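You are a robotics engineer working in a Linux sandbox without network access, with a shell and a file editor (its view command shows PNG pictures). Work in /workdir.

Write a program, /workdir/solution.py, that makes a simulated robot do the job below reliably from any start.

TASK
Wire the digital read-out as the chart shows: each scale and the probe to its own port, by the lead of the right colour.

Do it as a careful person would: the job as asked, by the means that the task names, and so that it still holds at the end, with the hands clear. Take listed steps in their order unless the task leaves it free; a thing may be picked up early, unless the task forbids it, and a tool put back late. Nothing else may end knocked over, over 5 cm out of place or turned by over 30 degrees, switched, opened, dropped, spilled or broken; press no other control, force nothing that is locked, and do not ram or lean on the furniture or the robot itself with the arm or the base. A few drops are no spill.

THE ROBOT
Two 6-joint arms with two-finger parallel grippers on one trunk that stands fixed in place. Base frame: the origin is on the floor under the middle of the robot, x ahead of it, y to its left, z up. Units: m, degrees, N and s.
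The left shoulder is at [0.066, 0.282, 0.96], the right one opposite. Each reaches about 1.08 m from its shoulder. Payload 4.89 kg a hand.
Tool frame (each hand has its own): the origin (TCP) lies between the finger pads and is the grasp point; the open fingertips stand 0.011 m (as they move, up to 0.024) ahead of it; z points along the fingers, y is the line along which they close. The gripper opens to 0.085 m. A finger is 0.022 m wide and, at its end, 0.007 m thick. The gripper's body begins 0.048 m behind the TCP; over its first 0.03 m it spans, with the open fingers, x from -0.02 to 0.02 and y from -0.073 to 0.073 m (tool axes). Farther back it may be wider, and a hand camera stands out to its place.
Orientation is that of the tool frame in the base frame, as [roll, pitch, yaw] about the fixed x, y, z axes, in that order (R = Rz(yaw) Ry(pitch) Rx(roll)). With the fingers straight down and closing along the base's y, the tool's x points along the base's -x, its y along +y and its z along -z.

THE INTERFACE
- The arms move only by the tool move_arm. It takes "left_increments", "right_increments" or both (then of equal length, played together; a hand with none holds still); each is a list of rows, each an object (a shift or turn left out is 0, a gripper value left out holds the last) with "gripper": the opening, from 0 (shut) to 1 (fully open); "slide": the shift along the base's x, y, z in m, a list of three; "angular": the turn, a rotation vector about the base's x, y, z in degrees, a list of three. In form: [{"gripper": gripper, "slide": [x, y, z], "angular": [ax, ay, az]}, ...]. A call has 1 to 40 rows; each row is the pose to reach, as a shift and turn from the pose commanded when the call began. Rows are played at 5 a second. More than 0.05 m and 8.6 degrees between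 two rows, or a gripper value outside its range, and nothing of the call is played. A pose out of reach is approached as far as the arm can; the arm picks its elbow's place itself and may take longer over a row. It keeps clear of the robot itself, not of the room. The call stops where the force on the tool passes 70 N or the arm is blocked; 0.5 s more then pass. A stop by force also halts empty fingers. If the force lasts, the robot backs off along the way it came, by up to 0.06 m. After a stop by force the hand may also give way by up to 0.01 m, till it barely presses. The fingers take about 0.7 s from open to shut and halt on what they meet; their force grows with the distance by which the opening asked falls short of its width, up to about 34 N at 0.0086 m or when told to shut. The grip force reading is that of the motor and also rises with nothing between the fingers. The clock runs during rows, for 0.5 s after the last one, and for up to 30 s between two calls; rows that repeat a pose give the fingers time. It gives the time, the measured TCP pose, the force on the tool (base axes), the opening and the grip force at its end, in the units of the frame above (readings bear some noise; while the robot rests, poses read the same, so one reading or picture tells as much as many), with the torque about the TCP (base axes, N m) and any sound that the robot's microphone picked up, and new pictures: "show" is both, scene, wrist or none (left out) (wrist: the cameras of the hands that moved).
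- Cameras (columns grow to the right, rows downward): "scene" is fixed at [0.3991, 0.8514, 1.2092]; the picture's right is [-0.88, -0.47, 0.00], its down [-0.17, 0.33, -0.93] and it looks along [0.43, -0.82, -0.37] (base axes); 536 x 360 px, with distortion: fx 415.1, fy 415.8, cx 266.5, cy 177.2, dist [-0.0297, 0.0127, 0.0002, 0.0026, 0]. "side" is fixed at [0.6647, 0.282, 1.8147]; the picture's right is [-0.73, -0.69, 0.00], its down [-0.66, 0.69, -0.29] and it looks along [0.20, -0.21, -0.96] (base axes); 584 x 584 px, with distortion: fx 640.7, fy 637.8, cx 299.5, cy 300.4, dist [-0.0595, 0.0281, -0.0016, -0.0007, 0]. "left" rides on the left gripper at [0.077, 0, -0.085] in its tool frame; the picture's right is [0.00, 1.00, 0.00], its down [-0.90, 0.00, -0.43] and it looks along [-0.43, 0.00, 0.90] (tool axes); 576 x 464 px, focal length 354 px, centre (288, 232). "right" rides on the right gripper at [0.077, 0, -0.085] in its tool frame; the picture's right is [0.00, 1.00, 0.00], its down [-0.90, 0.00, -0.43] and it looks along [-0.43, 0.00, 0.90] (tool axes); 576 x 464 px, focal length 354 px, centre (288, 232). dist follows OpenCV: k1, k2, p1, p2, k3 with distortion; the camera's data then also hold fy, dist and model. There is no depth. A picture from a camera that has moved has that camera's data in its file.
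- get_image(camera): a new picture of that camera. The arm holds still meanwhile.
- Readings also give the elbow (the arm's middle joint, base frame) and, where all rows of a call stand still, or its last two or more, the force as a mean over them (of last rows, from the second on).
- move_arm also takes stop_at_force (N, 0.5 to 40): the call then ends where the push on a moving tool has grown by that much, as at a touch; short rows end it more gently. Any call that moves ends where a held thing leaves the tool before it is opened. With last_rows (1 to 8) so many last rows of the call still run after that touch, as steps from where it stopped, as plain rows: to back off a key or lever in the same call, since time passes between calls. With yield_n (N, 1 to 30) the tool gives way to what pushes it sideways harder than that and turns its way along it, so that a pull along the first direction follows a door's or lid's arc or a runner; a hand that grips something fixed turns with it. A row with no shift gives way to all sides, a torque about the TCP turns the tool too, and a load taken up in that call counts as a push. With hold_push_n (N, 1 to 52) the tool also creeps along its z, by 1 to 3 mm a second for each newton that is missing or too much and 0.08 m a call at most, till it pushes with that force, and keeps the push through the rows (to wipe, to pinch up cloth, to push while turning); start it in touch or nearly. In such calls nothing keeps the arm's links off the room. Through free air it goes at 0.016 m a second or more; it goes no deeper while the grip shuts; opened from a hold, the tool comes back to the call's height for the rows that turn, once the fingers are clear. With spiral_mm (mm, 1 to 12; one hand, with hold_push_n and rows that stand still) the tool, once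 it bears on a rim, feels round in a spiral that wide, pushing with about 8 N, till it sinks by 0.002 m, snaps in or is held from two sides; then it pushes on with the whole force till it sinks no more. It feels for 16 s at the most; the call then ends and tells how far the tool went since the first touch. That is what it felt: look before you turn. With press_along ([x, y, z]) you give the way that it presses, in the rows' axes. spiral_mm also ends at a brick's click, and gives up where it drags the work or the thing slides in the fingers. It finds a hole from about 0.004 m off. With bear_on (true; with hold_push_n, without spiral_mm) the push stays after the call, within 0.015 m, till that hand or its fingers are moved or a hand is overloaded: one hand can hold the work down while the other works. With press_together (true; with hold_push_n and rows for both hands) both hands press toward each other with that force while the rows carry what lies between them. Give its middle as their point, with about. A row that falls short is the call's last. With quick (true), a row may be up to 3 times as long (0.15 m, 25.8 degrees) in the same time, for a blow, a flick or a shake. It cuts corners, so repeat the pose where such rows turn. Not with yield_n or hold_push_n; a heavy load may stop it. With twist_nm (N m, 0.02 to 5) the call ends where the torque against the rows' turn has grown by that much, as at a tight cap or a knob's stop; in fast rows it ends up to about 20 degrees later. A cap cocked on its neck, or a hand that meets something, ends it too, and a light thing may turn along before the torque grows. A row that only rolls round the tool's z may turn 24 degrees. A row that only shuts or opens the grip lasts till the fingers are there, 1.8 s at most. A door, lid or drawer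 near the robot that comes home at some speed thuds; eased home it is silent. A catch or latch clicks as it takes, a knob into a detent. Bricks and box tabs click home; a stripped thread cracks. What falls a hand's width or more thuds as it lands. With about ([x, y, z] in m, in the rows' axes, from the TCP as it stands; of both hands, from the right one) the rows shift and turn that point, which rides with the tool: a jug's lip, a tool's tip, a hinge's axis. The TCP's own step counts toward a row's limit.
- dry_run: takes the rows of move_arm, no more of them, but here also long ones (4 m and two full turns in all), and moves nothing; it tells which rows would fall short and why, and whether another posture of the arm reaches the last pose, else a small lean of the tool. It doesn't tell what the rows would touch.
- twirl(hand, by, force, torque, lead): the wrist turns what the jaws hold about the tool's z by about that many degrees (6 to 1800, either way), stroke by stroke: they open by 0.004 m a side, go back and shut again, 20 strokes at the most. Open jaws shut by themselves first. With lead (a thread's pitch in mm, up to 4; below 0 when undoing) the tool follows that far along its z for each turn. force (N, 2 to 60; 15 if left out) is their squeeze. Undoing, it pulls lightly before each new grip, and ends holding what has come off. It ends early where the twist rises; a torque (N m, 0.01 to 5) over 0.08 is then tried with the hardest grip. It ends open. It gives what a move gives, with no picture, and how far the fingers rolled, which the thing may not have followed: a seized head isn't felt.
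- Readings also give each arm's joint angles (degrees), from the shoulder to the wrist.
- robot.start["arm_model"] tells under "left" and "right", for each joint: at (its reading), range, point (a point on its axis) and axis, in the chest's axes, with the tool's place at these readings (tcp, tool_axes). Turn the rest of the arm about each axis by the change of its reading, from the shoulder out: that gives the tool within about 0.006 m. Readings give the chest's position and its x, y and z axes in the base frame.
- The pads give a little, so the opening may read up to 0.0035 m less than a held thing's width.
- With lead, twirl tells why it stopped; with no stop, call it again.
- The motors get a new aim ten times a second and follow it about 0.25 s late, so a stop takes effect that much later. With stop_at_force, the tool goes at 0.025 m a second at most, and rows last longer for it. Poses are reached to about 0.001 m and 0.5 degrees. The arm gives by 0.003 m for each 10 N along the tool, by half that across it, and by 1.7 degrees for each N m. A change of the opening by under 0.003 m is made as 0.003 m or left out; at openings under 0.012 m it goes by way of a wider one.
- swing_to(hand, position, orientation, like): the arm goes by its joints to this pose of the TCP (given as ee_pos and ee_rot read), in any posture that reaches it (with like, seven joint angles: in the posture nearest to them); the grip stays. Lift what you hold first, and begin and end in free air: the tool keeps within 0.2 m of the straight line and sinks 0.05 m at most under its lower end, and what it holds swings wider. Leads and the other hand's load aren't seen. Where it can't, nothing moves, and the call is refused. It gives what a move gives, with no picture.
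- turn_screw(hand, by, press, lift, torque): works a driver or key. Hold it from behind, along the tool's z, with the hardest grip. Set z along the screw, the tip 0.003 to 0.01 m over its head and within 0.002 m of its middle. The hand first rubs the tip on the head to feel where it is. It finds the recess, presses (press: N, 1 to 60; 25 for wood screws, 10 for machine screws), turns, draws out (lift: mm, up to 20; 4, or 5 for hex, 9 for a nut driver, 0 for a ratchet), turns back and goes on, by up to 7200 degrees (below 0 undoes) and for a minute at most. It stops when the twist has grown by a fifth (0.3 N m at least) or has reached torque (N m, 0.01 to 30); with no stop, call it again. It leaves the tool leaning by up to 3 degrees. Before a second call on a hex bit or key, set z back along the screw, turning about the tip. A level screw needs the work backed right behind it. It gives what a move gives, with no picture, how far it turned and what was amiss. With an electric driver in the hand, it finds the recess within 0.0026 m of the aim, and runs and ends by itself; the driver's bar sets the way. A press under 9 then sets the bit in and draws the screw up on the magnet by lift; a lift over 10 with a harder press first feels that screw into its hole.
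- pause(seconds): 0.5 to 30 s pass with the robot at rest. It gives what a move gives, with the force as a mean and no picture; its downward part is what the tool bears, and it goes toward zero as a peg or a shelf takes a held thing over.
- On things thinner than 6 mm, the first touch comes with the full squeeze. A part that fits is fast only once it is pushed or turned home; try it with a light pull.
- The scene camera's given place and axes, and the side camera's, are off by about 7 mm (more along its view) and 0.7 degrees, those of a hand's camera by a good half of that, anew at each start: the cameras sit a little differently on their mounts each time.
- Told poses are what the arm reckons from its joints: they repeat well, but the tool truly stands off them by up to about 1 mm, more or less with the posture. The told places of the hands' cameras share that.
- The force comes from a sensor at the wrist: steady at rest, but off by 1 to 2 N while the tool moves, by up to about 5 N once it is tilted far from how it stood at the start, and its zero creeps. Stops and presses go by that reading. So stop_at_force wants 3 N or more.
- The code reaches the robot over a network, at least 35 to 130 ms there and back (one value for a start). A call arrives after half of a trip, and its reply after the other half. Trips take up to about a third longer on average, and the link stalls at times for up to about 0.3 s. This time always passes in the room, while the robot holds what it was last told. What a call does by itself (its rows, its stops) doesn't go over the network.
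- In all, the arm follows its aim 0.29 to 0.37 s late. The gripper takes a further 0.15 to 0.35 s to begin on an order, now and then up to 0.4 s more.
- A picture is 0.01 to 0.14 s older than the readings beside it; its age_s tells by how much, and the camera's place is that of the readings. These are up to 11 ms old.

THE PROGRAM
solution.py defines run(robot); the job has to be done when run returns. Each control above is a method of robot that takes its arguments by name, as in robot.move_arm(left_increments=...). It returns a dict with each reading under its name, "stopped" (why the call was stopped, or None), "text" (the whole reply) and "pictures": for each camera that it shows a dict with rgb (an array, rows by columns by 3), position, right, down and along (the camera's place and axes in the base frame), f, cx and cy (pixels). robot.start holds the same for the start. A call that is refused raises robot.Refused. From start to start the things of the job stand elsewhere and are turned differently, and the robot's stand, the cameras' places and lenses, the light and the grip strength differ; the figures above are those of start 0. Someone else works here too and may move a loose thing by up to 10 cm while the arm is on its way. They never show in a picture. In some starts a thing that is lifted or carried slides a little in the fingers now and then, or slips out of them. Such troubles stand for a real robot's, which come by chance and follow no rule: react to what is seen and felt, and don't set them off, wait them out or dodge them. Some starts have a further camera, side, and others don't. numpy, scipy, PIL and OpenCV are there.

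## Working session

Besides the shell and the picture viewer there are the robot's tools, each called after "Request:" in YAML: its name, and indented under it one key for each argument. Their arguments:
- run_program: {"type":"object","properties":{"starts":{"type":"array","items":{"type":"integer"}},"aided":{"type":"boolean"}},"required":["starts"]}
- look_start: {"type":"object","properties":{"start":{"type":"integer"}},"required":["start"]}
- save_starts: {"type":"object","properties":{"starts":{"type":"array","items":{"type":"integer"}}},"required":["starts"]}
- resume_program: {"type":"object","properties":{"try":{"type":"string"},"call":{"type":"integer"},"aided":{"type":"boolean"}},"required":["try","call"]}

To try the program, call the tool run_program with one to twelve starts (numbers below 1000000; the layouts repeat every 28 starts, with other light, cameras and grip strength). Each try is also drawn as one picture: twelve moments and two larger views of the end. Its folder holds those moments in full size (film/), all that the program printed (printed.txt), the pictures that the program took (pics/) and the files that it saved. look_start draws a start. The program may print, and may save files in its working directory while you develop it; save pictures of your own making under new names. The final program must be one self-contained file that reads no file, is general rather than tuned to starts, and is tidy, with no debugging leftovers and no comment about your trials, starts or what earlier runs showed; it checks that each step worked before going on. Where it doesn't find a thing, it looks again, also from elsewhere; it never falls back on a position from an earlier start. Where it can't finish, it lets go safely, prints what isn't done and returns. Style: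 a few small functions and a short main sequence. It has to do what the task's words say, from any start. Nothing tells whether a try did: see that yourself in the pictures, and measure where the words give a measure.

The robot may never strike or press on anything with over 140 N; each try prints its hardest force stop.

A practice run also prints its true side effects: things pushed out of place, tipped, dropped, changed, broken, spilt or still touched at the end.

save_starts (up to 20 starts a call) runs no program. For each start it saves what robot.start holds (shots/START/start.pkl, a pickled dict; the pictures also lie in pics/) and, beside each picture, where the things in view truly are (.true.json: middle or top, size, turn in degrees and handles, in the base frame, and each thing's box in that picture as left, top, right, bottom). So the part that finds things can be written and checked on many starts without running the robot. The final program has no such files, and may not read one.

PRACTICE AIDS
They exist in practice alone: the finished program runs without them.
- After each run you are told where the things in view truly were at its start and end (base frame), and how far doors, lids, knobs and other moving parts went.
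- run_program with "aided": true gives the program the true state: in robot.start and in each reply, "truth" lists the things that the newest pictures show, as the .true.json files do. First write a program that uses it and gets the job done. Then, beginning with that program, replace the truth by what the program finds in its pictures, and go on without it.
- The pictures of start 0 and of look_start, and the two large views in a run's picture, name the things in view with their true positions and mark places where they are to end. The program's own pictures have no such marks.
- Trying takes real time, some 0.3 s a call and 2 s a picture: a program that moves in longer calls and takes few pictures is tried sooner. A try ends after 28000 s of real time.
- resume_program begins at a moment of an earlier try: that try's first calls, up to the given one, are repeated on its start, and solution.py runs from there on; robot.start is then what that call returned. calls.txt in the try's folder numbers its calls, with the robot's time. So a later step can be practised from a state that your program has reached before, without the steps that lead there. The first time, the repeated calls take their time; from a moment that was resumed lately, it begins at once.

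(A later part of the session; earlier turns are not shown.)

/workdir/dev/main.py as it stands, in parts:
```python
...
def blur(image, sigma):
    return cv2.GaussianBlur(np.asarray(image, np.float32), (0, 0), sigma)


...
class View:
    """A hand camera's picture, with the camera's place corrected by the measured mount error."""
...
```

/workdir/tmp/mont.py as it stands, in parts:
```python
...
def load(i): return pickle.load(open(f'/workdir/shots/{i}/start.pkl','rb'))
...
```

```bash
cd /workdir && ls -la . dev tmp runs && wc -l dev/main.py && cat dev/main.py
```

```text
.:
total 40
drwxr-xr-x  8 agent agent 4096 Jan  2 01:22 .
drwxr-xr-x 22 root  root  4096 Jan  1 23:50 ..
drwxr-xr-x  2 agent agent 4096 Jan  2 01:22 dev
drwxr-xr-x  2 agent agent 4096 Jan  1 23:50 pics
drwxr-xr-x  9 agent agent 4096 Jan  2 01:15 runs
drwxr-xr-x 30 agent agent 4096 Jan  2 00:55 shots
-rw-r--r--  1 agent agent 7446 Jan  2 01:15 solution.py
drwxr-xr-x  3 agent agent 4096 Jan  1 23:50 start0
drwxr-xr-x  2 agent agent 4096 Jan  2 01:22 tmp

dev:
total 32
drwxr-xr-x 2 agent agent  4096 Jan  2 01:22 .
drwxr-xr-x 8 agent agent  4096 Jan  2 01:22 ..
-rw-r--r-- 1 agent agent 23561 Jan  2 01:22 main.py

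runs:
total 36
drwxr-xr-x 9 agent agent 4096 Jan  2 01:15 .
drwxr-xr-x 8 agent agent 4096 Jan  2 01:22 ..
drwxr-xr-x 4 agent agent 4096 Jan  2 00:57 003_start0
drwxr-xr-x 4 agent agent 4096 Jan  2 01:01 004_start0
drwxr-xr-x 4 agent agent 4096 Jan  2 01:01 004_start12
drwxr-xr-x 4 agent agent 4096 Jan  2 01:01 004_start18
drwxr-xr-x 4 agent agent 4096 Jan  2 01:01 004_start6
drwxr-xr-x 4 agent agent 4096 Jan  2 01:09 005_start0
drwxr-xr-x 4 agent agent 4096 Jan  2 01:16 006_start3

tmp:
total 18104
drwxr-xr-x 2 agent agent    4096 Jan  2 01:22 .
drwxr-xr-x 8 agent agent    4096 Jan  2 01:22 ..
-rw-r--r-- 1 agent agent 3226261 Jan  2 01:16 a.png
-rw-r--r-- 1 agent agent    1359 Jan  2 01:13 col.py
-rw-r--r-- 1 agent agent     573 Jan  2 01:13 face.py
-rw-r--r-- 1 agent agent    1307 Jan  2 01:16 geo.py
-rw-r--r-- 1 agent agent    6579 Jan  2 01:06 lib1.py
-rw-r--r-- 1 agent agent 3378544 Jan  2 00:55 m0.png
-rw-r--r-- 1 agent agent 3163414 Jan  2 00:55 m12.png
-rw-r--r-- 1 agent agent 3183376 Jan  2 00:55 m18.png
-rw-r--r-- 1 agent agent 2171607 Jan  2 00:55 m24.png
-rw-r--r-- 1 agent agent 3335749 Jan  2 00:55 m6.png
-rw-r--r-- 1 agent agent     865 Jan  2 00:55 mont.py
-rw-r--r-- 1 agent agent    2735 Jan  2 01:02 sock.py
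-rw-r--r-- 1 agent agent    4100 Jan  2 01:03 sock2.py
-rw-r--r-- 1 agent agent     486 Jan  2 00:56 t.py
-rw-r--r-- 1 agent agent    1357 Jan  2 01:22 t2.py
-rw-r--r-- 1 agent agent     487 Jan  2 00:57 tile.py
-rw-r--r-- 1 agent agent    1528 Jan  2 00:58 tri.py
-rw-r--r-- 1 agent agent     485 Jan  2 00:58 z.py
470 dev/main.py
"""Wire the digital read-out: each device to its own port, by the lead that the chart names.

A pose is [x, y, z, yaw, lean, roll] of a hand whose fingers point down at lean = roll = 0.
A plug is given by the middle of its coloured body and by its axis, which points to the pin.
"""
from collections import Counter, namedtuple
from itertools import product
import pickle, time  #DBG

import cv2
import numpy as np
from scipy.optimize import least_squares, minimize
from scipy.spatial.transform import Rotation
np.set_printoptions(precision=4, suppress=True, linewidth=200)  #DBG
LOG = []  #DBG

X, Y, Z = np.eye(3)
rad = np.radians

NAMES = ['X scale', 'Y scale', 'X port', 'Y port', 'Z port', 'probe port', 'Z scale', 'probe']  # left to right
CHART_ROWS = [(0, 2), (1, 3), (6, 4), (7, 5)]  # device and port of each row, from the top
COLOURS = {'red': (3, 15, 0.55), 'green': (120, 40, 0.35), 'blue': (220, 22, 0.3), 'yellow': (52, 11, 0.62)}
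WOOD = np.array([0.62, 0.45, 0.24])

RING, HOLE, SOCKET_HEIGHT = 0.0112, 0.0046, 0.034
PLUG_RADIUS, CORD_RADIUS = 0.008, 0.0025
PLUG_TIP, PLUG_TAIL, SEATED = 0.0335, 0.027, 0.020  # from the body's middle to tip, tail and socket
CORD_REACH = 0.44
FINGERTIP, OPEN, OPEN_PLUG, OPEN_CORD = 0.024, 0.085, 0.025, 0.014
LEAN, CARRY = rad(15), 0.085

Plug = namedtuple('Plug', 'colour pos axis')
Grasp = namedtuple('Grasp', 'hand pose opening')


class GiveUp(Exception):
    pass


# ---------------------------------------------------------------- geometry

def heading(yaw, pitch=0.0):
    return np.array([np.cos(yaw) * np.cos(pitch), np.sin(yaw) * np.cos(pitch), np.sin(pitch)])


def bearing(v):
    return np.arctan2(v[1], v[0])


def wrap(angle):
    return (angle + np.pi) % (2 * np.pi) - np.pi


def unit(v):
    return v / np.linalg.norm(v)


def grid(origin, u, us, v, vs):
    return origin + us[None, :, None] * u + vs[:, None, None] * v


def attitude(pose):
    return Rotation.from_euler('yxz', [np.pi - pose[4], pose[5], pose[3]])


def shifted(pose, by):
    return np.r_[pose[:3] + by, pose[3:]]


def blur(image, sigma):
    return cv2.GaussianBlur(np.asarray(image, np.float32), (0, 0), sigma)


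# ---------------------------------------------------------------- pictures and hands

class View:
    """A hand camera's picture, with the camera's place corrected by the measured mount error."""

    def __init__(self, picture, mount):
        self.picture = picture  #DBG
        self.mount = mount  #DBG
        self.rgb = np.asarray(picture['rgb'], np.float32)
        self.f, self.centre = picture['f'], np.array([picture['cx'], picture['cy']]) - 0.5
        self.told_eye = np.array(picture['position'])
        self.told_axes = Rotation.from_matrix(np.column_stack([picture[k] for k in ('right', 'down', 'along')]))
        self.remount(mount)
        self.shade = np.log(blur(self.rgb, 0.7).max(2) + 20)
        self.masks = lead_masks(self.rgb)

    def remount(self, mount):
        self.eye = self.told_eye + self.told_axes.apply(mount[:3])
        self.axes = (self.told_axes * Rotation.from_rotvec(mount[3:])).as_matrix()

    def pixel(self, points):
        q = (points - self.eye) @ self.axes
        return self.centre + self.f * q[..., :2] / np.maximum(q[..., 2:], 1e-6)

    def on_plane(self, pixels, point, normal):
        rays = np.insert((pixels - self.centre) / self.f, 2, 1, axis=-1) @ self.axes.T
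        return self.eye + rays * ((point - self.eye) @ normal / (rays @ normal))[..., None]

    def sample(self, image, points):
        return cv2.remap(image, self.pixel(points).astype(np.float32), None, cv2.INTER_LINEAR)

    def sees(self, points):
        """Whether points lie in the picture and clear of the open fingers."""
        u, v = np.moveaxis(self.pixel(points) - self.centre, -1, 0)
        return (abs(u) < self.centre[0] - 8) & (v > 8 - self.centre[1]) & ((v < 35) | (abs(u) < 100) & (v < 200))


class Hand:
    def __init__(self, robot, name):
        self.robot, self.name, self.side = robot, name, 1 if name == 'left' else -1
        self.base = np.add(robot.start['chest position'], robot.start['arm_model'][name]['point'][0])
        self.mount, self.sockets, self.aim = np.zeros(6), None, np.zeros(6)
        self.read(robot.start, 1.0)

    def read(self, reply, trust):
        """Take in a reply; the estimate of the commanded pose moves toward the measured one by `trust`."""
        lean, roll, yaw = Rotation.from_euler('xyz', reply[self.name + '_ee_rot'], degrees=True).as_euler('yxz')
        self.pose = np.r_[reply[self.name + '_ee_pos'], self.aim[3] + wrap(yaw - self.aim[3]), wrap(np.pi - lean), roll]
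        self.width = reply[self.name + '_width']
        off = self.pose - self.aim
        self.aim = self.aim + off * (trust if np.linalg.norm(off[:3]) < 0.003 else 1.0)
        self.reply = reply  #DBG

    def move(self, pose=None, opening=None, step=0.04, rest=1, **options):
        """Go straight to a pose; tells whether the hand got there without a stop."""
        start = self.aim
        way = np.zeros(6) if pose is None else pose - start
        count = min(40 - rest, 1 + int(max(np.linalg.norm(way[:3]) / step, np.linalg.norm(way[3:]) / rad(7.5))))
        rows = []
        for part in np.minimum(np.arange(1, count + rest + 1) / count, 1):
            turn = attitude(start + part * way) * attitude(start).inv()
            rows.append({'slide': (part * way[:3]).tolist(), 'angular': turn.as_rotvec(degrees=True).tolist()})
            if opening is not None:
                rows[-1]['gripper'] = opening / OPEN
        reply = self.robot.move_arm(**{self.name + '_increments': rows}, **options)
        self.aim = start + way
        self.read(reply, 1.0 if reply['stopped'] or 'hold_push_n' in options else 0.2)
        if reply['stopped'] or np.linalg.norm(self.pose[:3] - start[:3] - way[:3]) > 0.003: print('   ~', self.name, start + way, self.pose, reply[self.name + '_force'], str(reply['stopped'])[:110])  #DBG
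        return not reply['stopped'] and np.linalg.norm(self.pose[:3] - start[:3] - way[:3]) < 0.004

    def grip(self, opening):
        self.move(opening=opening, rest=3)

    def look(self, pose=None, opening=None):
        if pose is not None:
            self.move(pose, opening, rest=2)
        return View(self.robot.get_image(camera=self.name)['pictures'][self.name], self.mount)

    def park(self):
        self.move(np.r_[0.55, 0.42 * self.side, 1.08, 0, 0, 0], OPEN)

    def strain(self, pose):
        """How far a pose takes the arm toward full stretch or the wrist's stop; under 1 is comfortable."""
        wrist = pose[:3] - attitude(pose).apply(0.242 * Z) - self.base
        out = np.sqrt(max(wrist[0] ** 2 + wrist[1] ** 2 - 0.133 ** 2, 0)) - 0.1
        twist = pose[3] - bearing(wrist) - self.side * rad(10)
        return max(np.hypot(out, wrist[2]) / 0.795, abs(twist) / rad(160))


# ---------------------------------------------------------------- sockets and chart

def ring_scores(view, points):
    """How much each point of an upright 1 mm grid looks like the middle of a socket."""
    r = 0.001 * np.hypot(*np.mgrid[-13:14, -13:14])
    ring = blur(np.where(r < HOLE, -0.4, r < RING), 0.7)
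    scores = cv2.matchTemplate(view.sample(view.shade, points), ring, cv2.TM_CCOEFF_NORMED)
    return np.pad(scores, 13) * view.sees(points)


def find_rings(view):
    peaks, rings = [], []
    for ahead in np.arange(0.2, 0.5, 0.006):
        points = grid(view.eye + ahead * X, Y, np.arange(-0.35, 0.35, 0.001), Z, np.arange(-0.3, -0.08, 0.001))
        scores = ring_scores(view, points)
        tops = (scores > 0.8) & (scores == cv2.dilate(scores, np.ones((9, 9))))
        peaks += zip(scores[tops], points[tops])
    for score, point in sorted(peaks, key=lambda peak: -peak[0]):
        if all(np.linalg.norm(view.pixel(point) - view.pixel(other)) > 12 for _, other in rings):
            rings.append((score, point))
    return rings


def ring_outline(view, centre, yaw):
    """Pixels on the outer edge of the socket ring near `centre`, or None."""
    left, span = heading(yaw + np.pi / 2), np.arange(-0.03, 0.0301, 0.001)
    grids = [grid(centre + d * unit(centre - view.eye), left, span, Z, span) for d in np.arange(-0.02, 0.021, 0.005)]
    scores = np.array([ring_scores(view, points) for points in grids])
    if scores.max() < 0.8:
        return None
    centre = np.reshape(grids, (-1, 3))[scores.argmax()]
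    angles, radii = np.linspace(0, 2 * np.pi, 48, endpoint=False), np.arange(0.008, 0.014, 0.0001)
    spokes = np.outer(np.cos(angles), left) + np.outer(np.sin(angles), Z)
    points = centre + spokes[:, None] * radii[:, None]
    if not view.sees(points).all():
        return None
    profiles = cv2.GaussianBlur(view.sample(view.rgb, points).max(2), (0, 0), 3, sigmaY=0.01)
    drop = -np.gradient(profiles, axis=1)
    weights = np.maximum(drop - 0.6 * drop.max(1, keepdims=True), 0) + 1e-9
    return view.pixel(centre + spokes * (weights @ radii / weights.sum(1))[:, None])


def adjust(views, sockets, yaw):
    """Fit the camera's mount error and the sockets' places to the ring outlines in all views."""
    seen = [(view, k, ring_outline(view, socket, yaw))
            for view in views for k, socket in enumerate(sockets) if view.sees(socket)]
    seen = [item for item in seen if item[2] is not None]

    def misfit(values):
        places = values[6:].reshape(-1, 3)
        terms = [values[:3] / 0.01, values[3:6] / 0.02, (places - sockets).ravel() / 0.05]
        for view in views:
            view.remount(values[:6])
        for view, k, outline in seen:
            radii = np.linalg.norm(view.on_plane(outline, places[k], heading(yaw)) - places[k], axis=1)
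            terms.append((radii - RING) * view.f / np.linalg.norm(places[k] - view.eye))
        return np.concatenate(terms)

    fit = least_squares(misfit, np.r_[np.zeros(6), sockets.ravel()], loss='soft_l1', f_scale=0.4, x_scale=0.001)
    misfit(fit.x)
    return fit.x[:6], fit.x[6:].reshape(-1, 3), np.bincount([k for _, k, _ in seen], minlength=len(sockets))


def row_yaw(sockets):
    return -np.arctan(np.polyfit(sockets[:, 1], sockets[:, 0], 1)[0])


def find_sockets(hands):
    """Rough places of the eight sockets, from left to right."""
    rings = []
    for x, ys in ((0.66, (0.30, 0.08)), (0.62, (0.42, 0.19)), (0.70, (0.25, 0.02))):
        for hand in hands:
            for y in ys:
                rings += find_rings(hand.look(np.r_[x, y * hand.side, 0.93, 0, rad(35), 0], OPEN))
            hand.park()
        level, sockets = np.median([point[2] for _, point in rings] or [0]), []
        for _, point in sorted(rings, key=lambda ring: -ring[0]):
            if abs(point[2] - level) < 0.025 and all(abs(point[1] - other[1]) > 0.032 for other in sockets):
                sockets.append(point)
        if len(sockets) == len(NAMES):
            return np.array(sorted(sockets, key=lambda point: -point[1]))
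    raise GiveUp('the eight sockets were not found')


def calibrate(hand, sockets):
    """Look at the sockets on this hand's side from several angles, to measure them and the camera's mount."""
    own, yaw, views = np.arange(8)[::hand.side], row_yaw(sockets), []
    for extra in (0.0, 0.02, -0.015):
        for k, turn, lean in ((0, 0, 25), (1, -45, 20), (1, 0, -5), (1, 45, 20), (2, 0, 25), (4, 0, 30)):
            pose = np.r_[sockets[own[k]] + (0.08 + extra) * Z, yaw + hand.side * rad(turn), rad(lean), 0]
            pose = shifted(pose, -(0.085 if lean > 0 else 0.05) * heading(pose[3]))
            while hand.strain(pose) > 1:
                pose = shifted(pose, 0.01 * hand.side * Y - 0.003 * X)
            views.append(hand.look(pose))
        for _ in range(2):
            hand.mount, sockets, counts = adjust(views, sockets, yaw)
            yaw = row_yaw(sockets[counts > 1]) if (counts > 1).sum() > 2 else yaw
        print(hand.name, 'mount', hand.mount, counts, 'yaw %.2f' % np.degrees(yaw), ' | '.join('%.1f %.1f %.1f' % tuple(s * 1000) for s in sockets))  #DBG
        if (counts[own[:4]] > 1).all() and counts.sum() >= 16:
            hand.sockets, hand.knows = sockets, counts > 1
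            return hand.park()
    raise GiveUp('the sockets could not be measured')


def read_chart(hand, bench):
    """The colours of the chart's lines, from the top row down."""
    for back, aside, lean in ((0.12, 0.06, 62), (0.08, 0.12, 58), (0.18, 0.02, 66)):
        place = bench.origin - back * bench.ahead + aside * hand.side * bench.left + 0.25 * Z
        view = hand.look(np.r_[place, bench.yaw, rad(lean), 0], OPEN)
        LOG.append(('chart', view.picture))  #DBG
        paper = view.rgb.min(2) > 0.45 * np.percentile(view.rgb.min(2), 98)
        lines = {}
        for colour, mask in view.masks.items():
            count, labels, boxes, centres = cv2.connectedComponentsWithStats(np.uint8(mask > 0.5))
            for k in range(1, count):
                line = np.uint8(labels == k)
                border = cv2.dilate(line, np.ones((9, 1))) > cv2.dilate(line, np.ones((3, 1)))
                if boxes[k, 2] > max(45, 4 * boxes[k, 3]) and paper[border].mean() > 0.7:
                    lines.setdefault(colour, []).append(centres[k, 1])
        print('chart', lines)  #DBG
        if [len(rows) for rows in lines.values()] == [1] * len(CHART_ROWS):
            hand.move(np.r_[place, bench.yaw, 0, 0])
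            return sorted(lines, key=lines.get, reverse=True)  # this camera sees the chart upside down
    raise GiveUp('the chart could not be read')


# ---------------------------------------------------------------- leads and plugs in pictures

def lead_masks(rgb):
    """A soft mask for each lead colour, and for the bench's wood, which also sets the white balance."""
    rgb = blur(rgb, 0.6) / 255
    hue, sat, val = cv2.split(cv2.cvtColor(rgb, cv2.COLOR_RGB2HSV))
    wood = (abs(hue - 32) < 10) & (sat > 0.45) & (val > 0.25)
    if wood.mean() > 0.03:
        rgb = rgb * np.float32(WOOD / np.median(rgb[wood], axis=0))
    hue, sat, val = cv2.split(cv2.cvtColor(rgb, cv2.COLOR_RGB2HSV))
    return {colour: blur((abs((hue - mid + 180) % 360 - 180) < spread) & (sat > least) & (val > 0.13), 0.7)
            for colour, (mid, spread, least) in COLOURS.items()}


def plug_pattern():
    """Points on and round a plug (along, across, toward the eye), weighted + on its colour and - off it."""
    along, across = np.meshgrid(np.arange(-0.0355, 0.021, 0.001), np.arange(-0.0115, 0.012, 0.001))
    radius = np.interp(along, [-0.028, -0.027, -0.015, -0.011], [CORD_RADIUS, 0.0033, 0.0047, PLUG_RADIUS])
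    coloured = (abs(across) < radius) & (along < 0.011)
    points = np.dstack([along, across, np.sqrt(np.maximum(radius ** 2 - across ** 2, 0))])
    return points, np.where(coloured, 1 / coloured.sum(), -1 / (~coloured).sum())


PLUG_POINTS, PLUG_WEIGHTS = plug_pattern()


def plug_score(view, plug):
    across = unit(np.cross(view.eye - plug.pos, plug.axis))
    points = plug.pos + PLUG_POINTS @ np.array([plug.axis, across, np.cross(plug.axis, across)])
    return float((view.sample(view.masks[plug.colour], points) * PLUG_WEIGHTS).sum())


def fit_plug(views, plug, free):
    """Best fit of a plug near a guess; `free` picks from shifts along, across, up, and yaw and pitch."""
    yaw, pitch = bearing(plug.axis), np.arcsin(plug.axis[2])

    def moved(values):
        d = np.zeros(5)
        d[free] = values
        shift = d[0] * heading(yaw) + d[1] * heading(yaw + np.pi / 2) + d[2] * Z
        return Plug(plug.colour, plug.pos + shift, heading(yaw + 40 * d[3], pitch + 40 * d[4]))

    simplex = 0.002 * np.vstack([np.zeros(len(free)), np.eye(len(free))])
    fit = minimize(lambda values: -np.mean([plug_score(view, moved(values)) for view in views]), simplex[0],
                   method='Nelder-Mead', options={'initial_simplex': simplex, 'xatol': 5e-5, 'fatol': 1e-3})
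    return -fit.fun, moved(fit.x)


def find_plugs(view, colour, bench):
    """Plugs of a colour that lie on the bench, as (score, plug), the best first."""
    points = bench.points + PLUG_RADIUS * Z
    thick = blur(view.sample(view.masks[colour], points) * bench.front, 5)
    found = []
    for spot in points[(thick > 0.52) & (thick == cv2.dilate(thick, np.ones((21, 21))))]:
        if view.sees(spot):
            guess = max((Plug(colour, spot, heading(yaw)) for yaw in rad(np.arange(0, 360, 10))),
                        key=lambda plug: plug_score(view, plug))
            fits = [fit_plug([view], guess._replace(axis=way * guess.axis), [0, 1, 3]) for way in (1, -1)]
            found.append(max(fits, key=lambda fit: fit[0]))
    return sorted((fit for fit in found if fit[0] > 0.5), key=lambda fit: -fit[0])


def trace_cord(view, plug, level):
    """Points 5 mm apart along the cord behind a plug, with the cord's direction there."""
    point, yaw = plug.pos - PLUG_TAIL * plug.axis, bearing(-plug.axis)
    point, path = np.r_[point[:2], level + 0.004], []
    turns, ahead = rad(np.arange(-40, 41, 2.5)), np.arange(0.004, 0.026, 0.001)
    mask = blur(view.masks[plug.colour], 1.5)
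    while len(path) < 50 and view.sees(point):
        ways = np.array([heading(yaw + turn) for turn in turns])
        cover = view.sample(mask, point + ways[:, None] * ahead[:, None]) @ (1 / ahead) / (1 / ahead).sum()
        if cover.max() < 0.15:
            break
        weights = np.maximum(cover - 0.8 * cover.max(), 0)
        yaw += weights @ turns / weights.sum()
        point = point + 0.005 * heading(yaw)
        path.append(point)
    return [(mid, unit(before - after)) for before, mid, after in zip(path, path[2:], path[4:])]


# ---------------------------------------------------------------- the bench and the room for the fingers

class Bench:
    """A 1 mm map of the bench: the boxes behind the sockets, and the leads as last seen."""

    def __init__(self, sockets):
        self.sockets, self.yaw = sockets, row_yaw(sockets)
        self.ahead, self.left = heading(self.yaw), heading(self.yaw + np.pi / 2)
        self.origin = sockets.mean(0) - SOCKET_HEIGHT * Z
        self.level = self.origin[2]
        xs, ys = np.arange(-0.32, 0.25, 0.001), np.arange(-0.7, 0.7, 0.001)
        self.points = grid(self.origin, self.ahead, xs, self.left, ys)
        x, y = np.meshgrid(xs, ys)
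        self.front = x < 0.05
        self.boxes = np.zeros(x.shape, np.float32)
        for name, place in zip(NAMES, (sockets - self.origin) @ self.left):
            blocks = ([(0, 0.19, 0.036, 0.072), (0.03, 0.12, 0.055, 0.01), (0.12, 0.19, 0.036, 0.13)] if 'port' in name
                      else [(0, 0.047, 0.025, 0.067), (0.012, 0.036, 0.04, 0.01), (0.047, 0.18, 0.016, 0.05)])
            for near, far, half, top in blocks + [(0.047, 0.085, 0.018, 0.115)] * (name == 'probe'):
                block = (x > near - 0.003) & (x < far + 0.003) & (abs(y - place) < half + 0.003)
                self.boxes[block] = np.maximum(self.boxes[block], top + 0.003)
        self.leads = {colour: np.zeros(x.shape, bool) for colour in COLOURS}
        self.loose, self.seated = [], {}

    def cells(self, points):
        d = (points - self.points[0, 0]) / 0.001
        return tuple(np.clip(np.rint(d @ way).astype(int), 0, size - 1)
                     for way, size in zip((self.left, self.ahead), self.boxes.shape))

    def note(self, view):
        points = self.points + 0.004 * Z
        seen = view.sees(points) & self.front
        for colour, mask in view.masks.items():
            self.leads[colour][seen] = view.sample(mask, points)[seen] > 0.6

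    def seat(self, colour, socket):
        return Plug(colour, socket - SEATED * self.ahead, self.ahead)

    def heights(self, plug):
        """Heights of all that stands in the way of handling a plug."""
        heights = self.boxes.copy()
        for colour, lead in self.leads.items():
            if colour != plug.colour:
                heights[lead] = np.maximum(heights[lead], 0.006)
        for other in self.loose + list(self.seated.values()):
            if other.colour != plug.colour or np.linalg.norm(other.pos - plug.pos) > 0.03:
                cells = self.cells(grid(other.pos, other.axis, np.arange(-0.018, PLUG_TIP, 0.0007),
                                        np.cross(Z, other.axis), np.arange(-0.008, 0.0081, 0.0007)))
                heights[cells] = np.maximum(heights[cells], other.pos[2] + PLUG_RADIUS - self.level)
        return heights

    def grasp_pose(self, point, yaw, lean):
        """The pose that has a point between the pads, with the fingertips just off the bench."""
        pose = np.r_[point, yaw, lean, 0]
        along = attitude(pose).apply(Z)
        deeper = (self.level + 0.0008 + 0.011 * np.sin(lean) - point[2]) / along[2]
        return shifted(pose, (deeper - FINGERTIP) * along)

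    def has_room(self, heights, pose, opening, margin=0.001):
        points = pose[:3] + attitude(pose).apply(hand_outline(opening / 2 + margin, margin))
        return (heights[self.cells(points)] <= np.maximum(points[:, 2] - self.level, 0)).all()


def hand_outline(half_gap, margin, cache={}):
    """Points on the underside of a gripper and its camera (tool axes), with the gap between the tips."""
    if (half_gap, margin) not in cache:
        slabs = [(0.0, -0.0115, 0.0115, half_gap + 0.007, 0.002), (0.0065, -0.0115, 0.0115, half_gap + 0.013, 0.003),
                 (0.042, -0.015, 0.015, half_gap + 0.032, 0.006), (0.055, -0.018, 0.018, half_gap + 0.039, 0.006),
                 (0.066, -0.019, 0.019, half_gap + 0.045, 0.006), (0.08, -0.019, 0.019, 0.067, 0.008),
                 (0.106, -0.056, 0.1, 0.03, 0.01)]
        cache[half_gap, margin] = np.array([
            (x, y, FINGERTIP - up) for up, x0, x1, half, step in slabs
            for x in np.linspace(x0 - margin, x1 + margin, 2 + int((x1 - x0) / step))
            for y in np.linspace(-half, half, 2 + int(2 * half / step))])
    return cache[half_gap, margin]


def survey(hands, bench, wiring):
    """Look over the bench with both hands; note the leads, the seated plugs and the loose ones."""
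    views = []
    for hand in hands:
        place = bench.origin - 0.14 * bench.ahead + 0.24 * hand.side * bench.left + 0.34 * Z
        views.append(hand.look(np.r_[place, bench.yaw, 0, 0], OPEN))
        bench.note(views[-1])
    bench.seated, bench.loose = {}, []
    for k, colour in wiring.items():
        score, plug = fit_plug([views[k >= 4]], bench.seat(colour, bench.sockets[k]), [0])
        if score > 0.5 and np.linalg.norm(plug.pos - bench.sockets[k]) < PLUG_TIP:
            bench.seated[k] = plug
    for colour in COLOURS:
        seated = [plug for plug in bench.seated.values() if plug.colour == colour]
        known = [view.on_plane(view.pixel(plug.pos), bench.origin + PLUG_RADIUS * Z, Z)
                 for plug in seated for view in views]
        plugs = []
        for score, plug in sorted((fit for view in views for fit in find_plugs(view, colour, bench)), key=lambda fit: -fit[0]):
            if all(np.linalg.norm(plug.pos - place) > 0.016 for place in known):
                plugs.append(plug)
                known.append(plug.pos)
        bench.loose += plugs[:2 - len(seated)]
    LOG.append(('survey', [(v.picture, v.mount) for v in views], bench.sockets))  #DBG
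    print('survey: seated', {k: round(float((bench.sockets[k] - p.pos) @ bench.ahead * 1000), 1) for k, p in bench.seated.items()}, 'loose', ' '.join('%s(%.0f,%.0f,%.0f)' % (p.colour[0], *(1000 * (p.pos - bench.origin))[:2], np.degrees(bearing(p.axis))) for p in bench.loose))  #DBG
    return views
```

```bash
cd /workdir && cat tmp/t2.py && cat tmp/tile.py && nproc && free -g
```

```text
import sys; sys.path.insert(0,'/workdir/dev')
from main import *
import json
err=[]; t0=time.time(); miss=0; fp=[]
for i in range(28):
    s=pickle.load(open(f'/workdir/shots/{i}/start.pkl','rb'))
    T=[t for t in json.load(open(f'/workdir/shots/{i}/pics/000_side.true.json'))['things'] if 'plug' in t['name']]
    socks=np.array([[0.893 if i in (0,4,18,25) else 0.843,y,0.774] for y in (.325,.215,.078,.026,-.026,-.078,-.215,-.325)])
    b=Bench(socks)
    for h in ('left','right'):
        v=View(s['pictures'][h],np.zeros(6))
        for c in COLOURS:
            f=find_plugs(v,c,b); used=set()
            for t in T:
                if c not in t['name'] or not v.sees(np.array(t['centre'])): continue
                d=[np.linalg.norm(p.pos+0.0075*p.axis-t['centre']) for _,p in f]
                if not d or min(d)>0.02: print('miss',i,h,c,t['centre'],v.pixel(np.array(t['centre'])).round()); continue
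                k=int(np.argmin(d)); used.add(k); err.append((f[k][0],d[k]))
                if f[k][0]<0.65 or d[k]>0.013: print('weak',i,h,c,round(f[k][0],2),round(d[k],4),v.pixel(np.array(t['centre'])).round())
            for k,(sc,p) in enumerate(f):
                if k not in used: print('false',i,h,c,round(sc,2),p.pos,v.pixel(p.pos).round())
err=np.array(err); print(len(err),np.percentile(err,[0,5,50,95,100],axis=0),time.time()-t0)
import sys, cv2, numpy as np
out=sys.argv[1]; cols=int(sys.argv[2]); fs=sys.argv[3:]
ims=[cv2.imread(f) for f in fs]
H=max(i.shape[0] for i in ims); W=max(i.shape[1] for i in ims)
t=[]
for f,i in zip(fs,ims):
    c=np.zeros((H,W,3),np.uint8); c[:i.shape[0],:i.shape[1]]=i
    cv2.putText(c,f.split('/')[-1],(5,18),0,0.6,(255,0,255),2); t.append(c)
while len(t)%cols: t.append(np.zeros((H,W,3),np.uint8))
cv2.imwrite(out,np.vstack([np.hstack(t[k:k+cols]) for k in range(0,len(t),cols)]))
2
               total        used        free      shared  buff/cache   available
Mem:               3           0           3           0           0           3
Swap:              0           0           0
```

View /workdir/tmp/m0.png

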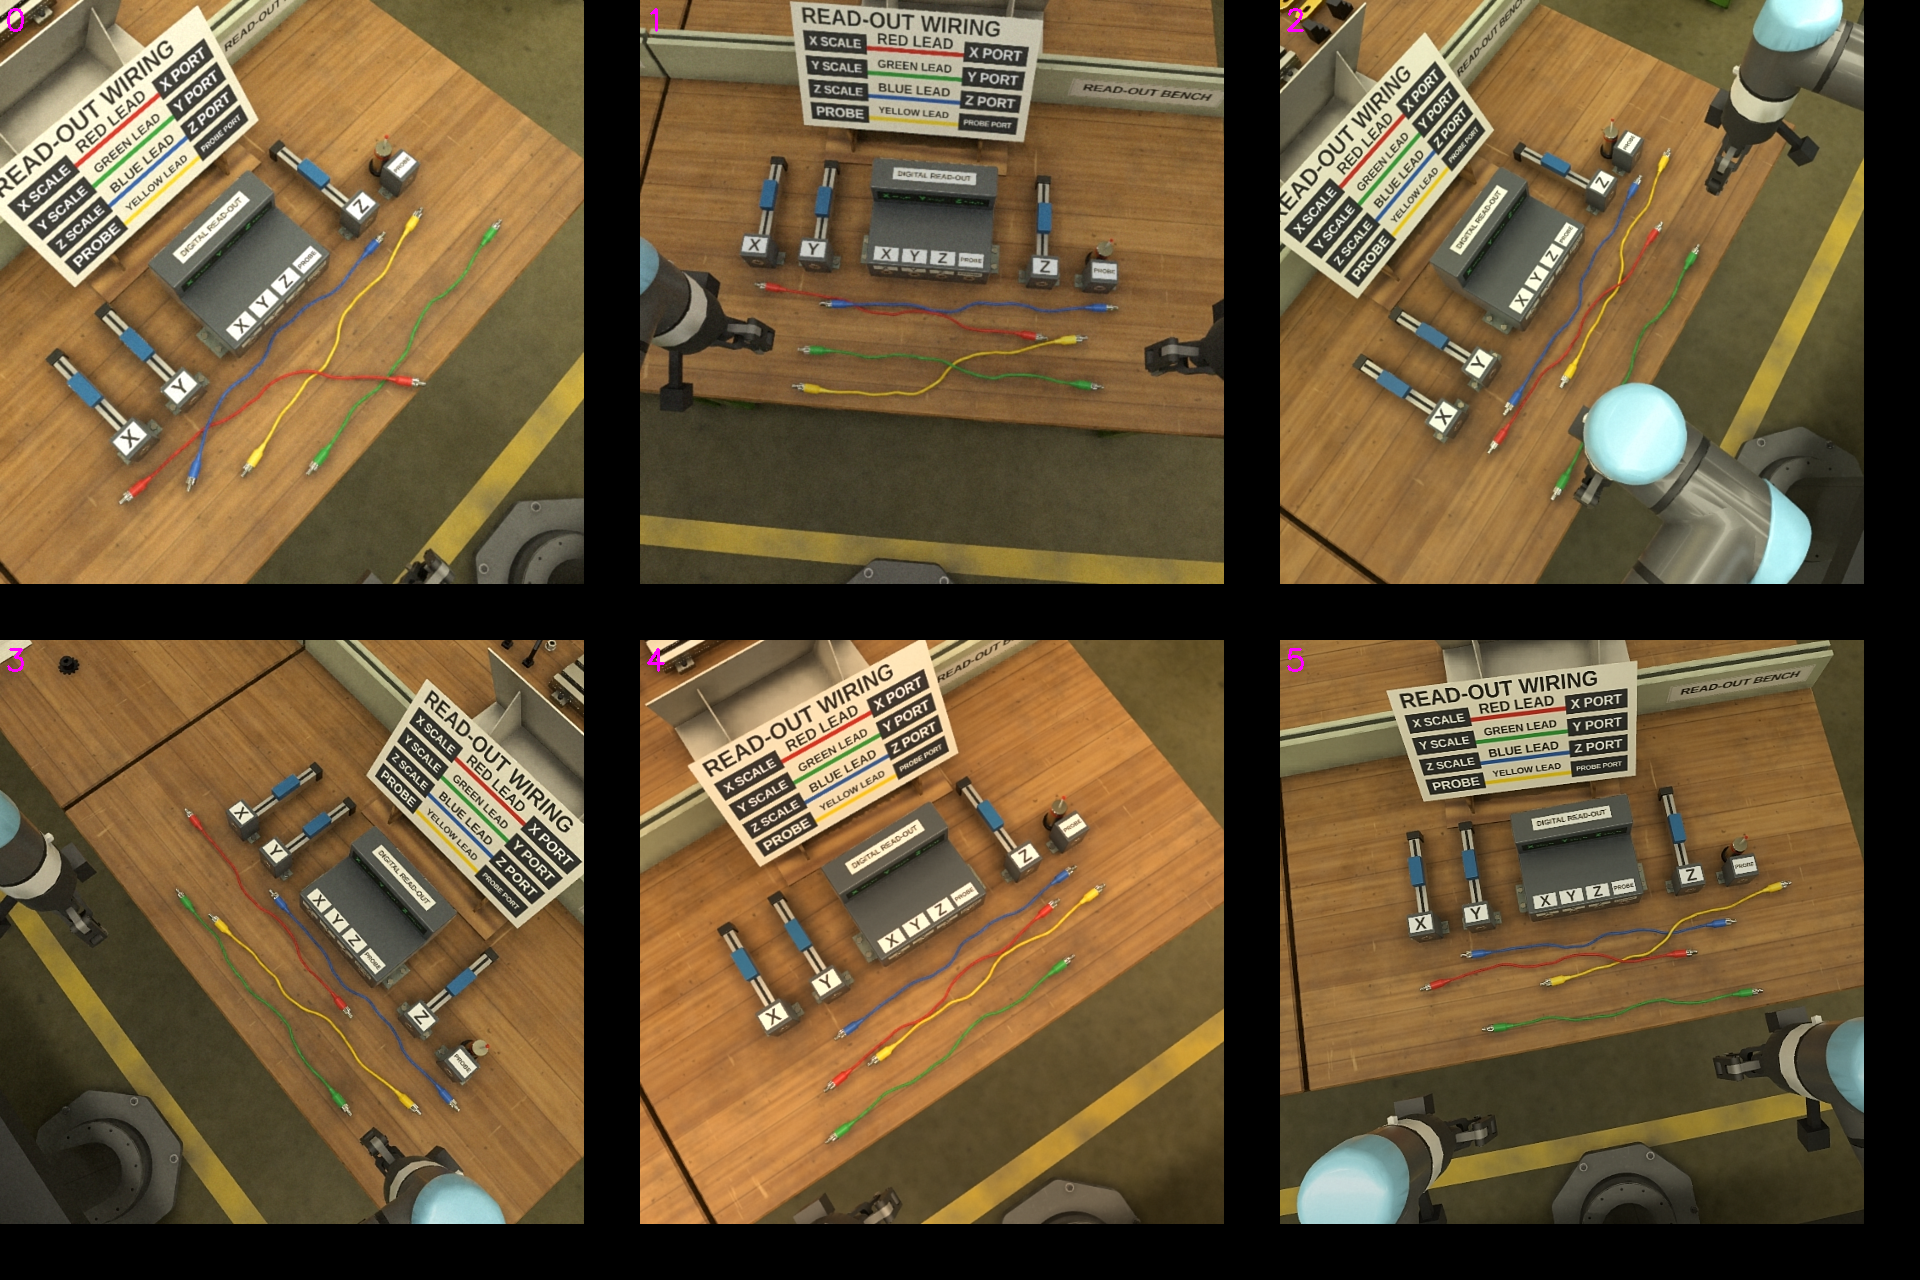

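```bash
cd /workdir && python tmp/t2.py | head -70
```

```text
false 0 left red 0.83 [0.8592 0.4552 0.748 ] [382. 360.]
false 0 left green 0.56 [0.5773 0.4731 0.748 ] [424. 186.]
miss 0 left yellow [0.757, 0.305, 0.748] [285. 307.]
false 0 right green 0.64 [0.572  0.1215 0.748 ] [564. 138.]
false 2 left green 0.72 [0.5661 0.3313 0.748 ] [392. 112.]
false 2 right yellow 0.77 [0.7296 0.1035 0.748 ] [562. 203.]
false 3 left green 0.56 [0.5646 0.3706 0.748 ] [434. 161.]
false 3 left green 0.55 [0.5384 0.3327 0.748 ] [407. 140.]
false 4 left green 0.6 [0.5882 0.2989 0.748 ] [369. 143.]
miss 4 left yellow [0.758, 0.092, 0.748] [197. 274.]
weak 4 right yellow 0.64 0.0065 [252. 324.]
false 5 left green 0.63 [0.5261 0.3599 0.748 ] [387. 143.]
false 5 right green 0.58 [0.5286 0.0968 0.748 ] [500. 127.]
false 6 left green 0.72 [ 0.5344 -0.1576  0.748 ] [ 16. 132.]
false 6 left green 0.69 [0.5342 0.302  0.748 ] [420. 131.]
false 6 left green 0.65 [0.5578 0.3549 0.748 ] [463. 152.]
miss 6 left yellow [0.744, 0.072, 0.753] [230. 288.]
false 6 right green 0.51 [ 0.5697 -0.3816  0.748 ] [161. 122.]
weak 6 right yellow 0.56 0.0103 [478. 241.]
weak 6 right yellow 0.56 0.0037 [149. 240.]
false 7 left green 0.65 [0.5277 0.3043 0.748 ] [408. 130.]
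false 7 left green 0.61 [ 0.535 -0.144  0.748] [ 18. 136.]
false 7 left green 0.53 [ 0.5275 -0.0969  0.748 ] [ 57. 129.]
false 8 left green 0.83 [ 0.685  -0.1709  0.748 ] [ 11. 255.]
false 8 left green 0.72 [0.517  0.3393 0.748 ] [385. 135.]
miss 8 right green [0.687, -0.179, 0.748] [384. 268.]
false 9 right yellow 0.55 [ 0.5663 -0.1907  0.748 ] [306. 164.]
false 9 right yellow 0.5 [ 0.5427 -0.2176  0.748 ] [286. 146.]
false 10 left green 0.61 [0.5437 0.3958 0.748 ] [397. 130.]
false 10 right green 0.61 [0.5264 0.1104 0.748 ] [521. 125.]
false 10 right yellow 0.55 [ 0.5648 -0.1546  0.748 ] [278. 160.]
false 11 right yellow 0.51 [ 0.5359 -0.2241  0.748 ] [273. 149.]
false 12 right green 0.84 [0.6452 0.1157 0.748 ] [564. 245.]
false 12 right green 0.57 [ 0.5552 -0.4972  0.748 ] [119. 184.]
false 13 left green 0.83 [0.7952 0.4123 0.748 ] [386. 309.]
false 13 left green 0.7 [0.5327 0.384  0.748 ] [388. 131.]
false 13 right green 0.72 [0.574  0.1083 0.748 ] [531. 107.]
false 13 right blue 0.78 [0.7876 0.2212 0.748 ] [564. 256.]
false 15 left green 0.83 [ 0.6797 -0.2128  0.748 ] [ 11. 235.]
false 15 left green 0.63 [0.5416 0.3211 0.748 ] [384. 140.]
false 15 left yellow 0.58 [0.5516 0.0425 0.748 ] [172. 148.]
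false 15 right green 0.55 [ 0.5277 -0.4195  0.748 ] [141. 152.]
false 16 left green 0.72 [0.5418 0.3878 0.748 ] [382. 125.]
false 16 left green 0.54 [ 0.5385 -0.0504  0.748 ] [ 46. 122.]
false 17 left green 0.54 [ 0.5622 -0.0457  0.748 ] [ 20. 110.]
false 17 right green 0.57 [ 0.5645 -0.413   0.748 ] [112. 185.]
false 18 right green 0.53 [0.5608 0.2239 0.748 ] [544. 137.]
false 18 right green 0.53 [0.5693 0.2171 0.748 ] [537. 144.]
false 18 right yellow 0.57 [0.7272 0.3067 0.748 ] [564. 248.]
false 19 left red 0.84 [ 0.7494 -0.3143  0.748 ] [ 11. 261.]
false 19 left green 0.58 [0.5394 0.2403 0.748 ] [385. 120.]
false 19 left yellow 0.53 [ 0.6833 -0.1202  0.748 ] [128. 221.]
false 19 left yellow 0.52 [ 0.6889 -0.2934  0.748 ] [ 11. 225.]
false 19 right green 0.56 [ 0.5805 -0.0787  0.748 ] [539.  99.]
false 20 left green 0.58 [0.5245 0.2989 0.748 ] [404. 127.]
false 20 right green 0.67 [0.5665 0.0316 0.748 ] [562. 111.]
false 21 left green 0.71 [0.5529 0.336  0.748 ] [388. 114.]
false 21 left yellow 0.5 [ 0.747  -0.1543  0.748 ] [ 12. 263.]
false 23 left red 0.84 [ 0.7265 -0.0827  0.748 ] [ 11. 255.]
false 23 left green 0.62 [0.5398 0.4523 0.748 ] [385. 126.]
false 23 left green 0.56 [0.5619 0.4974 0.748 ] [418. 144.]
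false 23 left yellow 0.52 [ 0.7097 -0.0776  0.748 ] [ 11. 245.]
false 25 left red 0.66 [0.7956 0.2838 0.748 ] [382. 335.]
weak 25 right red 0.83 0.0142 [297. 364.]
weak 25 right blue 0.78 0.015 [204. 343.]
false 26 left green 0.69 [0.5257 0.3543 0.748 ] [382. 142.]
false 26 left green 0.53 [0.5627 0.4084 0.748 ] [420. 170.]
false 26 left yellow 0.54 [0.5392 0.0877 0.748 ] [176. 153.]
false 26 right green 0.59 [0.5244 0.0838 0.748 ] [509. 130.]
false 27 left green 0.7 [0.5338 0.2881 0.748 ] [408. 131.]
```

```bash
cd /workdir && cat > tmp/t3.py <<'EOF'
import sys; sys.path.insert(0,'/workdir/dev')
from main import *
rows=[]
for i,h,(u,v) in [(0,'left',(285,307)),(4,'left',(197,274)),(6,'left',(230,288)),(6,'right',(478,241)),(19,'left',(128,221)),(8,'right',(384,268))]:
    s=pickle.load(open(f'/workdir/shots/{i}/start.pkl','rb'))
    V=View(s['pictures'][h],np.zeros(6))
    crop=V.rgb[v-30:v+30,u-50:u+50].astype(np.uint8)
    m=np.dstack([V.masks['yellow']+V.masks['red'],V.masks['yellow']+V.masks['green'],V.masks['blue']])[v-30:v+30,u-50:u+50]
    hsv=cv2.cvtColor(blur(V.rgb,0.6)/255,cv2.COLOR_RGB2HSV)
    print(i,h,'column hue',hsv[v-8:v+9,u,0].round(),'\n sat',hsv[v-8:v+9,u,1].round(2),'\n val',hsv[v-8:v+9,u,2].round(2))
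    rows.append(cv2.resize(np.hstack([crop,np.uint8(np.clip(m,0,1)*255)]),None,fx=4,fy=4,interpolation=cv2.INTER_NEAREST))
cv2.imwrite('tmp/a.png',np.vstack([np.hstack(rows[k:k+2]) for k in range(0,6,2)])[...,::-1])
EOF
python tmp/t3.py
```

```text
0 left column hue [36. 40. 44. 47. 50. 52. 55. 58. 60. 60. 60. 58. 51. 45. 39. 37. 36.] 
 sat [0.64 0.7  0.71 0.69 0.64 0.59 0.51 0.43 0.37 0.35 0.36 0.39 0.46 0.57 0.61 0.59 0.59] 
 val [0.47 0.51 0.63 0.78 0.89 0.94 0.96 0.98 0.99 1.   1.   1.   0.96 0.83 0.77 0.77 0.78]
4 left column hue [31. 31. 31. 32. 36. 42. 48. 49. 47. 52. 47. 46. 46. 47. 49. 51. 44.] 
 sat [0.61 0.61 0.61 0.63 0.66 0.53 0.56 0.63 0.34 0.12 0.29 0.43 0.35 0.5  0.33 0.27 0.46] 
 val [0.52 0.47 0.44 0.4  0.4  0.5  0.42 0.31 0.42 0.8  0.58 0.5  0.64 0.43 0.64 0.83 0.62]
6 left column hue [48. 50. 52. 55. 59. 60. 59. 59. 59. 55. 43. 36. 33. 33. 33. 33. 32.] 
 sat [0.92 0.88 0.8  0.68 0.56 0.5  0.49 0.49 0.47 0.48 0.57 0.62 0.61 0.62 0.61 0.63 0.61] 
 val [0.93 0.98 0.99 1.   1.   1.   1.   1.   0.99 0.93 0.82 0.77 0.8  0.79 0.78 0.74 0.72]
6 right column hue [17. 12. 11. 14. 21. 29. 36. 42. 46. 49. 51. 54. 56. 58. 58. 58. 56.] 
 sat [0.74 0.78 0.75 0.73 0.7  0.71 0.78 0.81 0.8  0.79 0.76 0.68 0.62 0.59 0.58 0.57 0.55] 
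 val [0.63 0.68 0.71 0.63 0.54 0.49 0.52 0.66 0.85 0.96 0.99 1.   1.   1.   1.   1.   1.  ]
19 left column hue [ 33.  32.  33.  33.  32.  31.  32.  33.  39.  45.  47.  50.  52.  60.  82. 101. 100.] 
 sat [0.6  0.58 0.57 0.56 0.57 0.58 0.59 0.64 0.77 0.84 0.81 0.77 0.75 0.82 0.84 0.62 0.55] 
 val [0.5  0.49 0.49 0.49 0.48 0.46 0.45 0.43 0.44 0.54 0.72 0.83 0.75 0.48 0.4  0.52 0.57]
8 right column hue [32. 34. 37. 40. 43. 45. 48. 54. 48. 47. 47. 46. 49. 47. 44. 40. 35.] 
 sat [0.62 0.65 0.64 0.52 0.4  0.33 0.18 0.11 0.18 0.21 0.18 0.17 0.14 0.21 0.27 0.39 0.57] 
 val [0.38 0.38 0.41 0.49 0.55 0.47 0.65 0.89 0.78 0.74 0.78 0.72 0.89 0.8  0.85 0.68 0.53]
```

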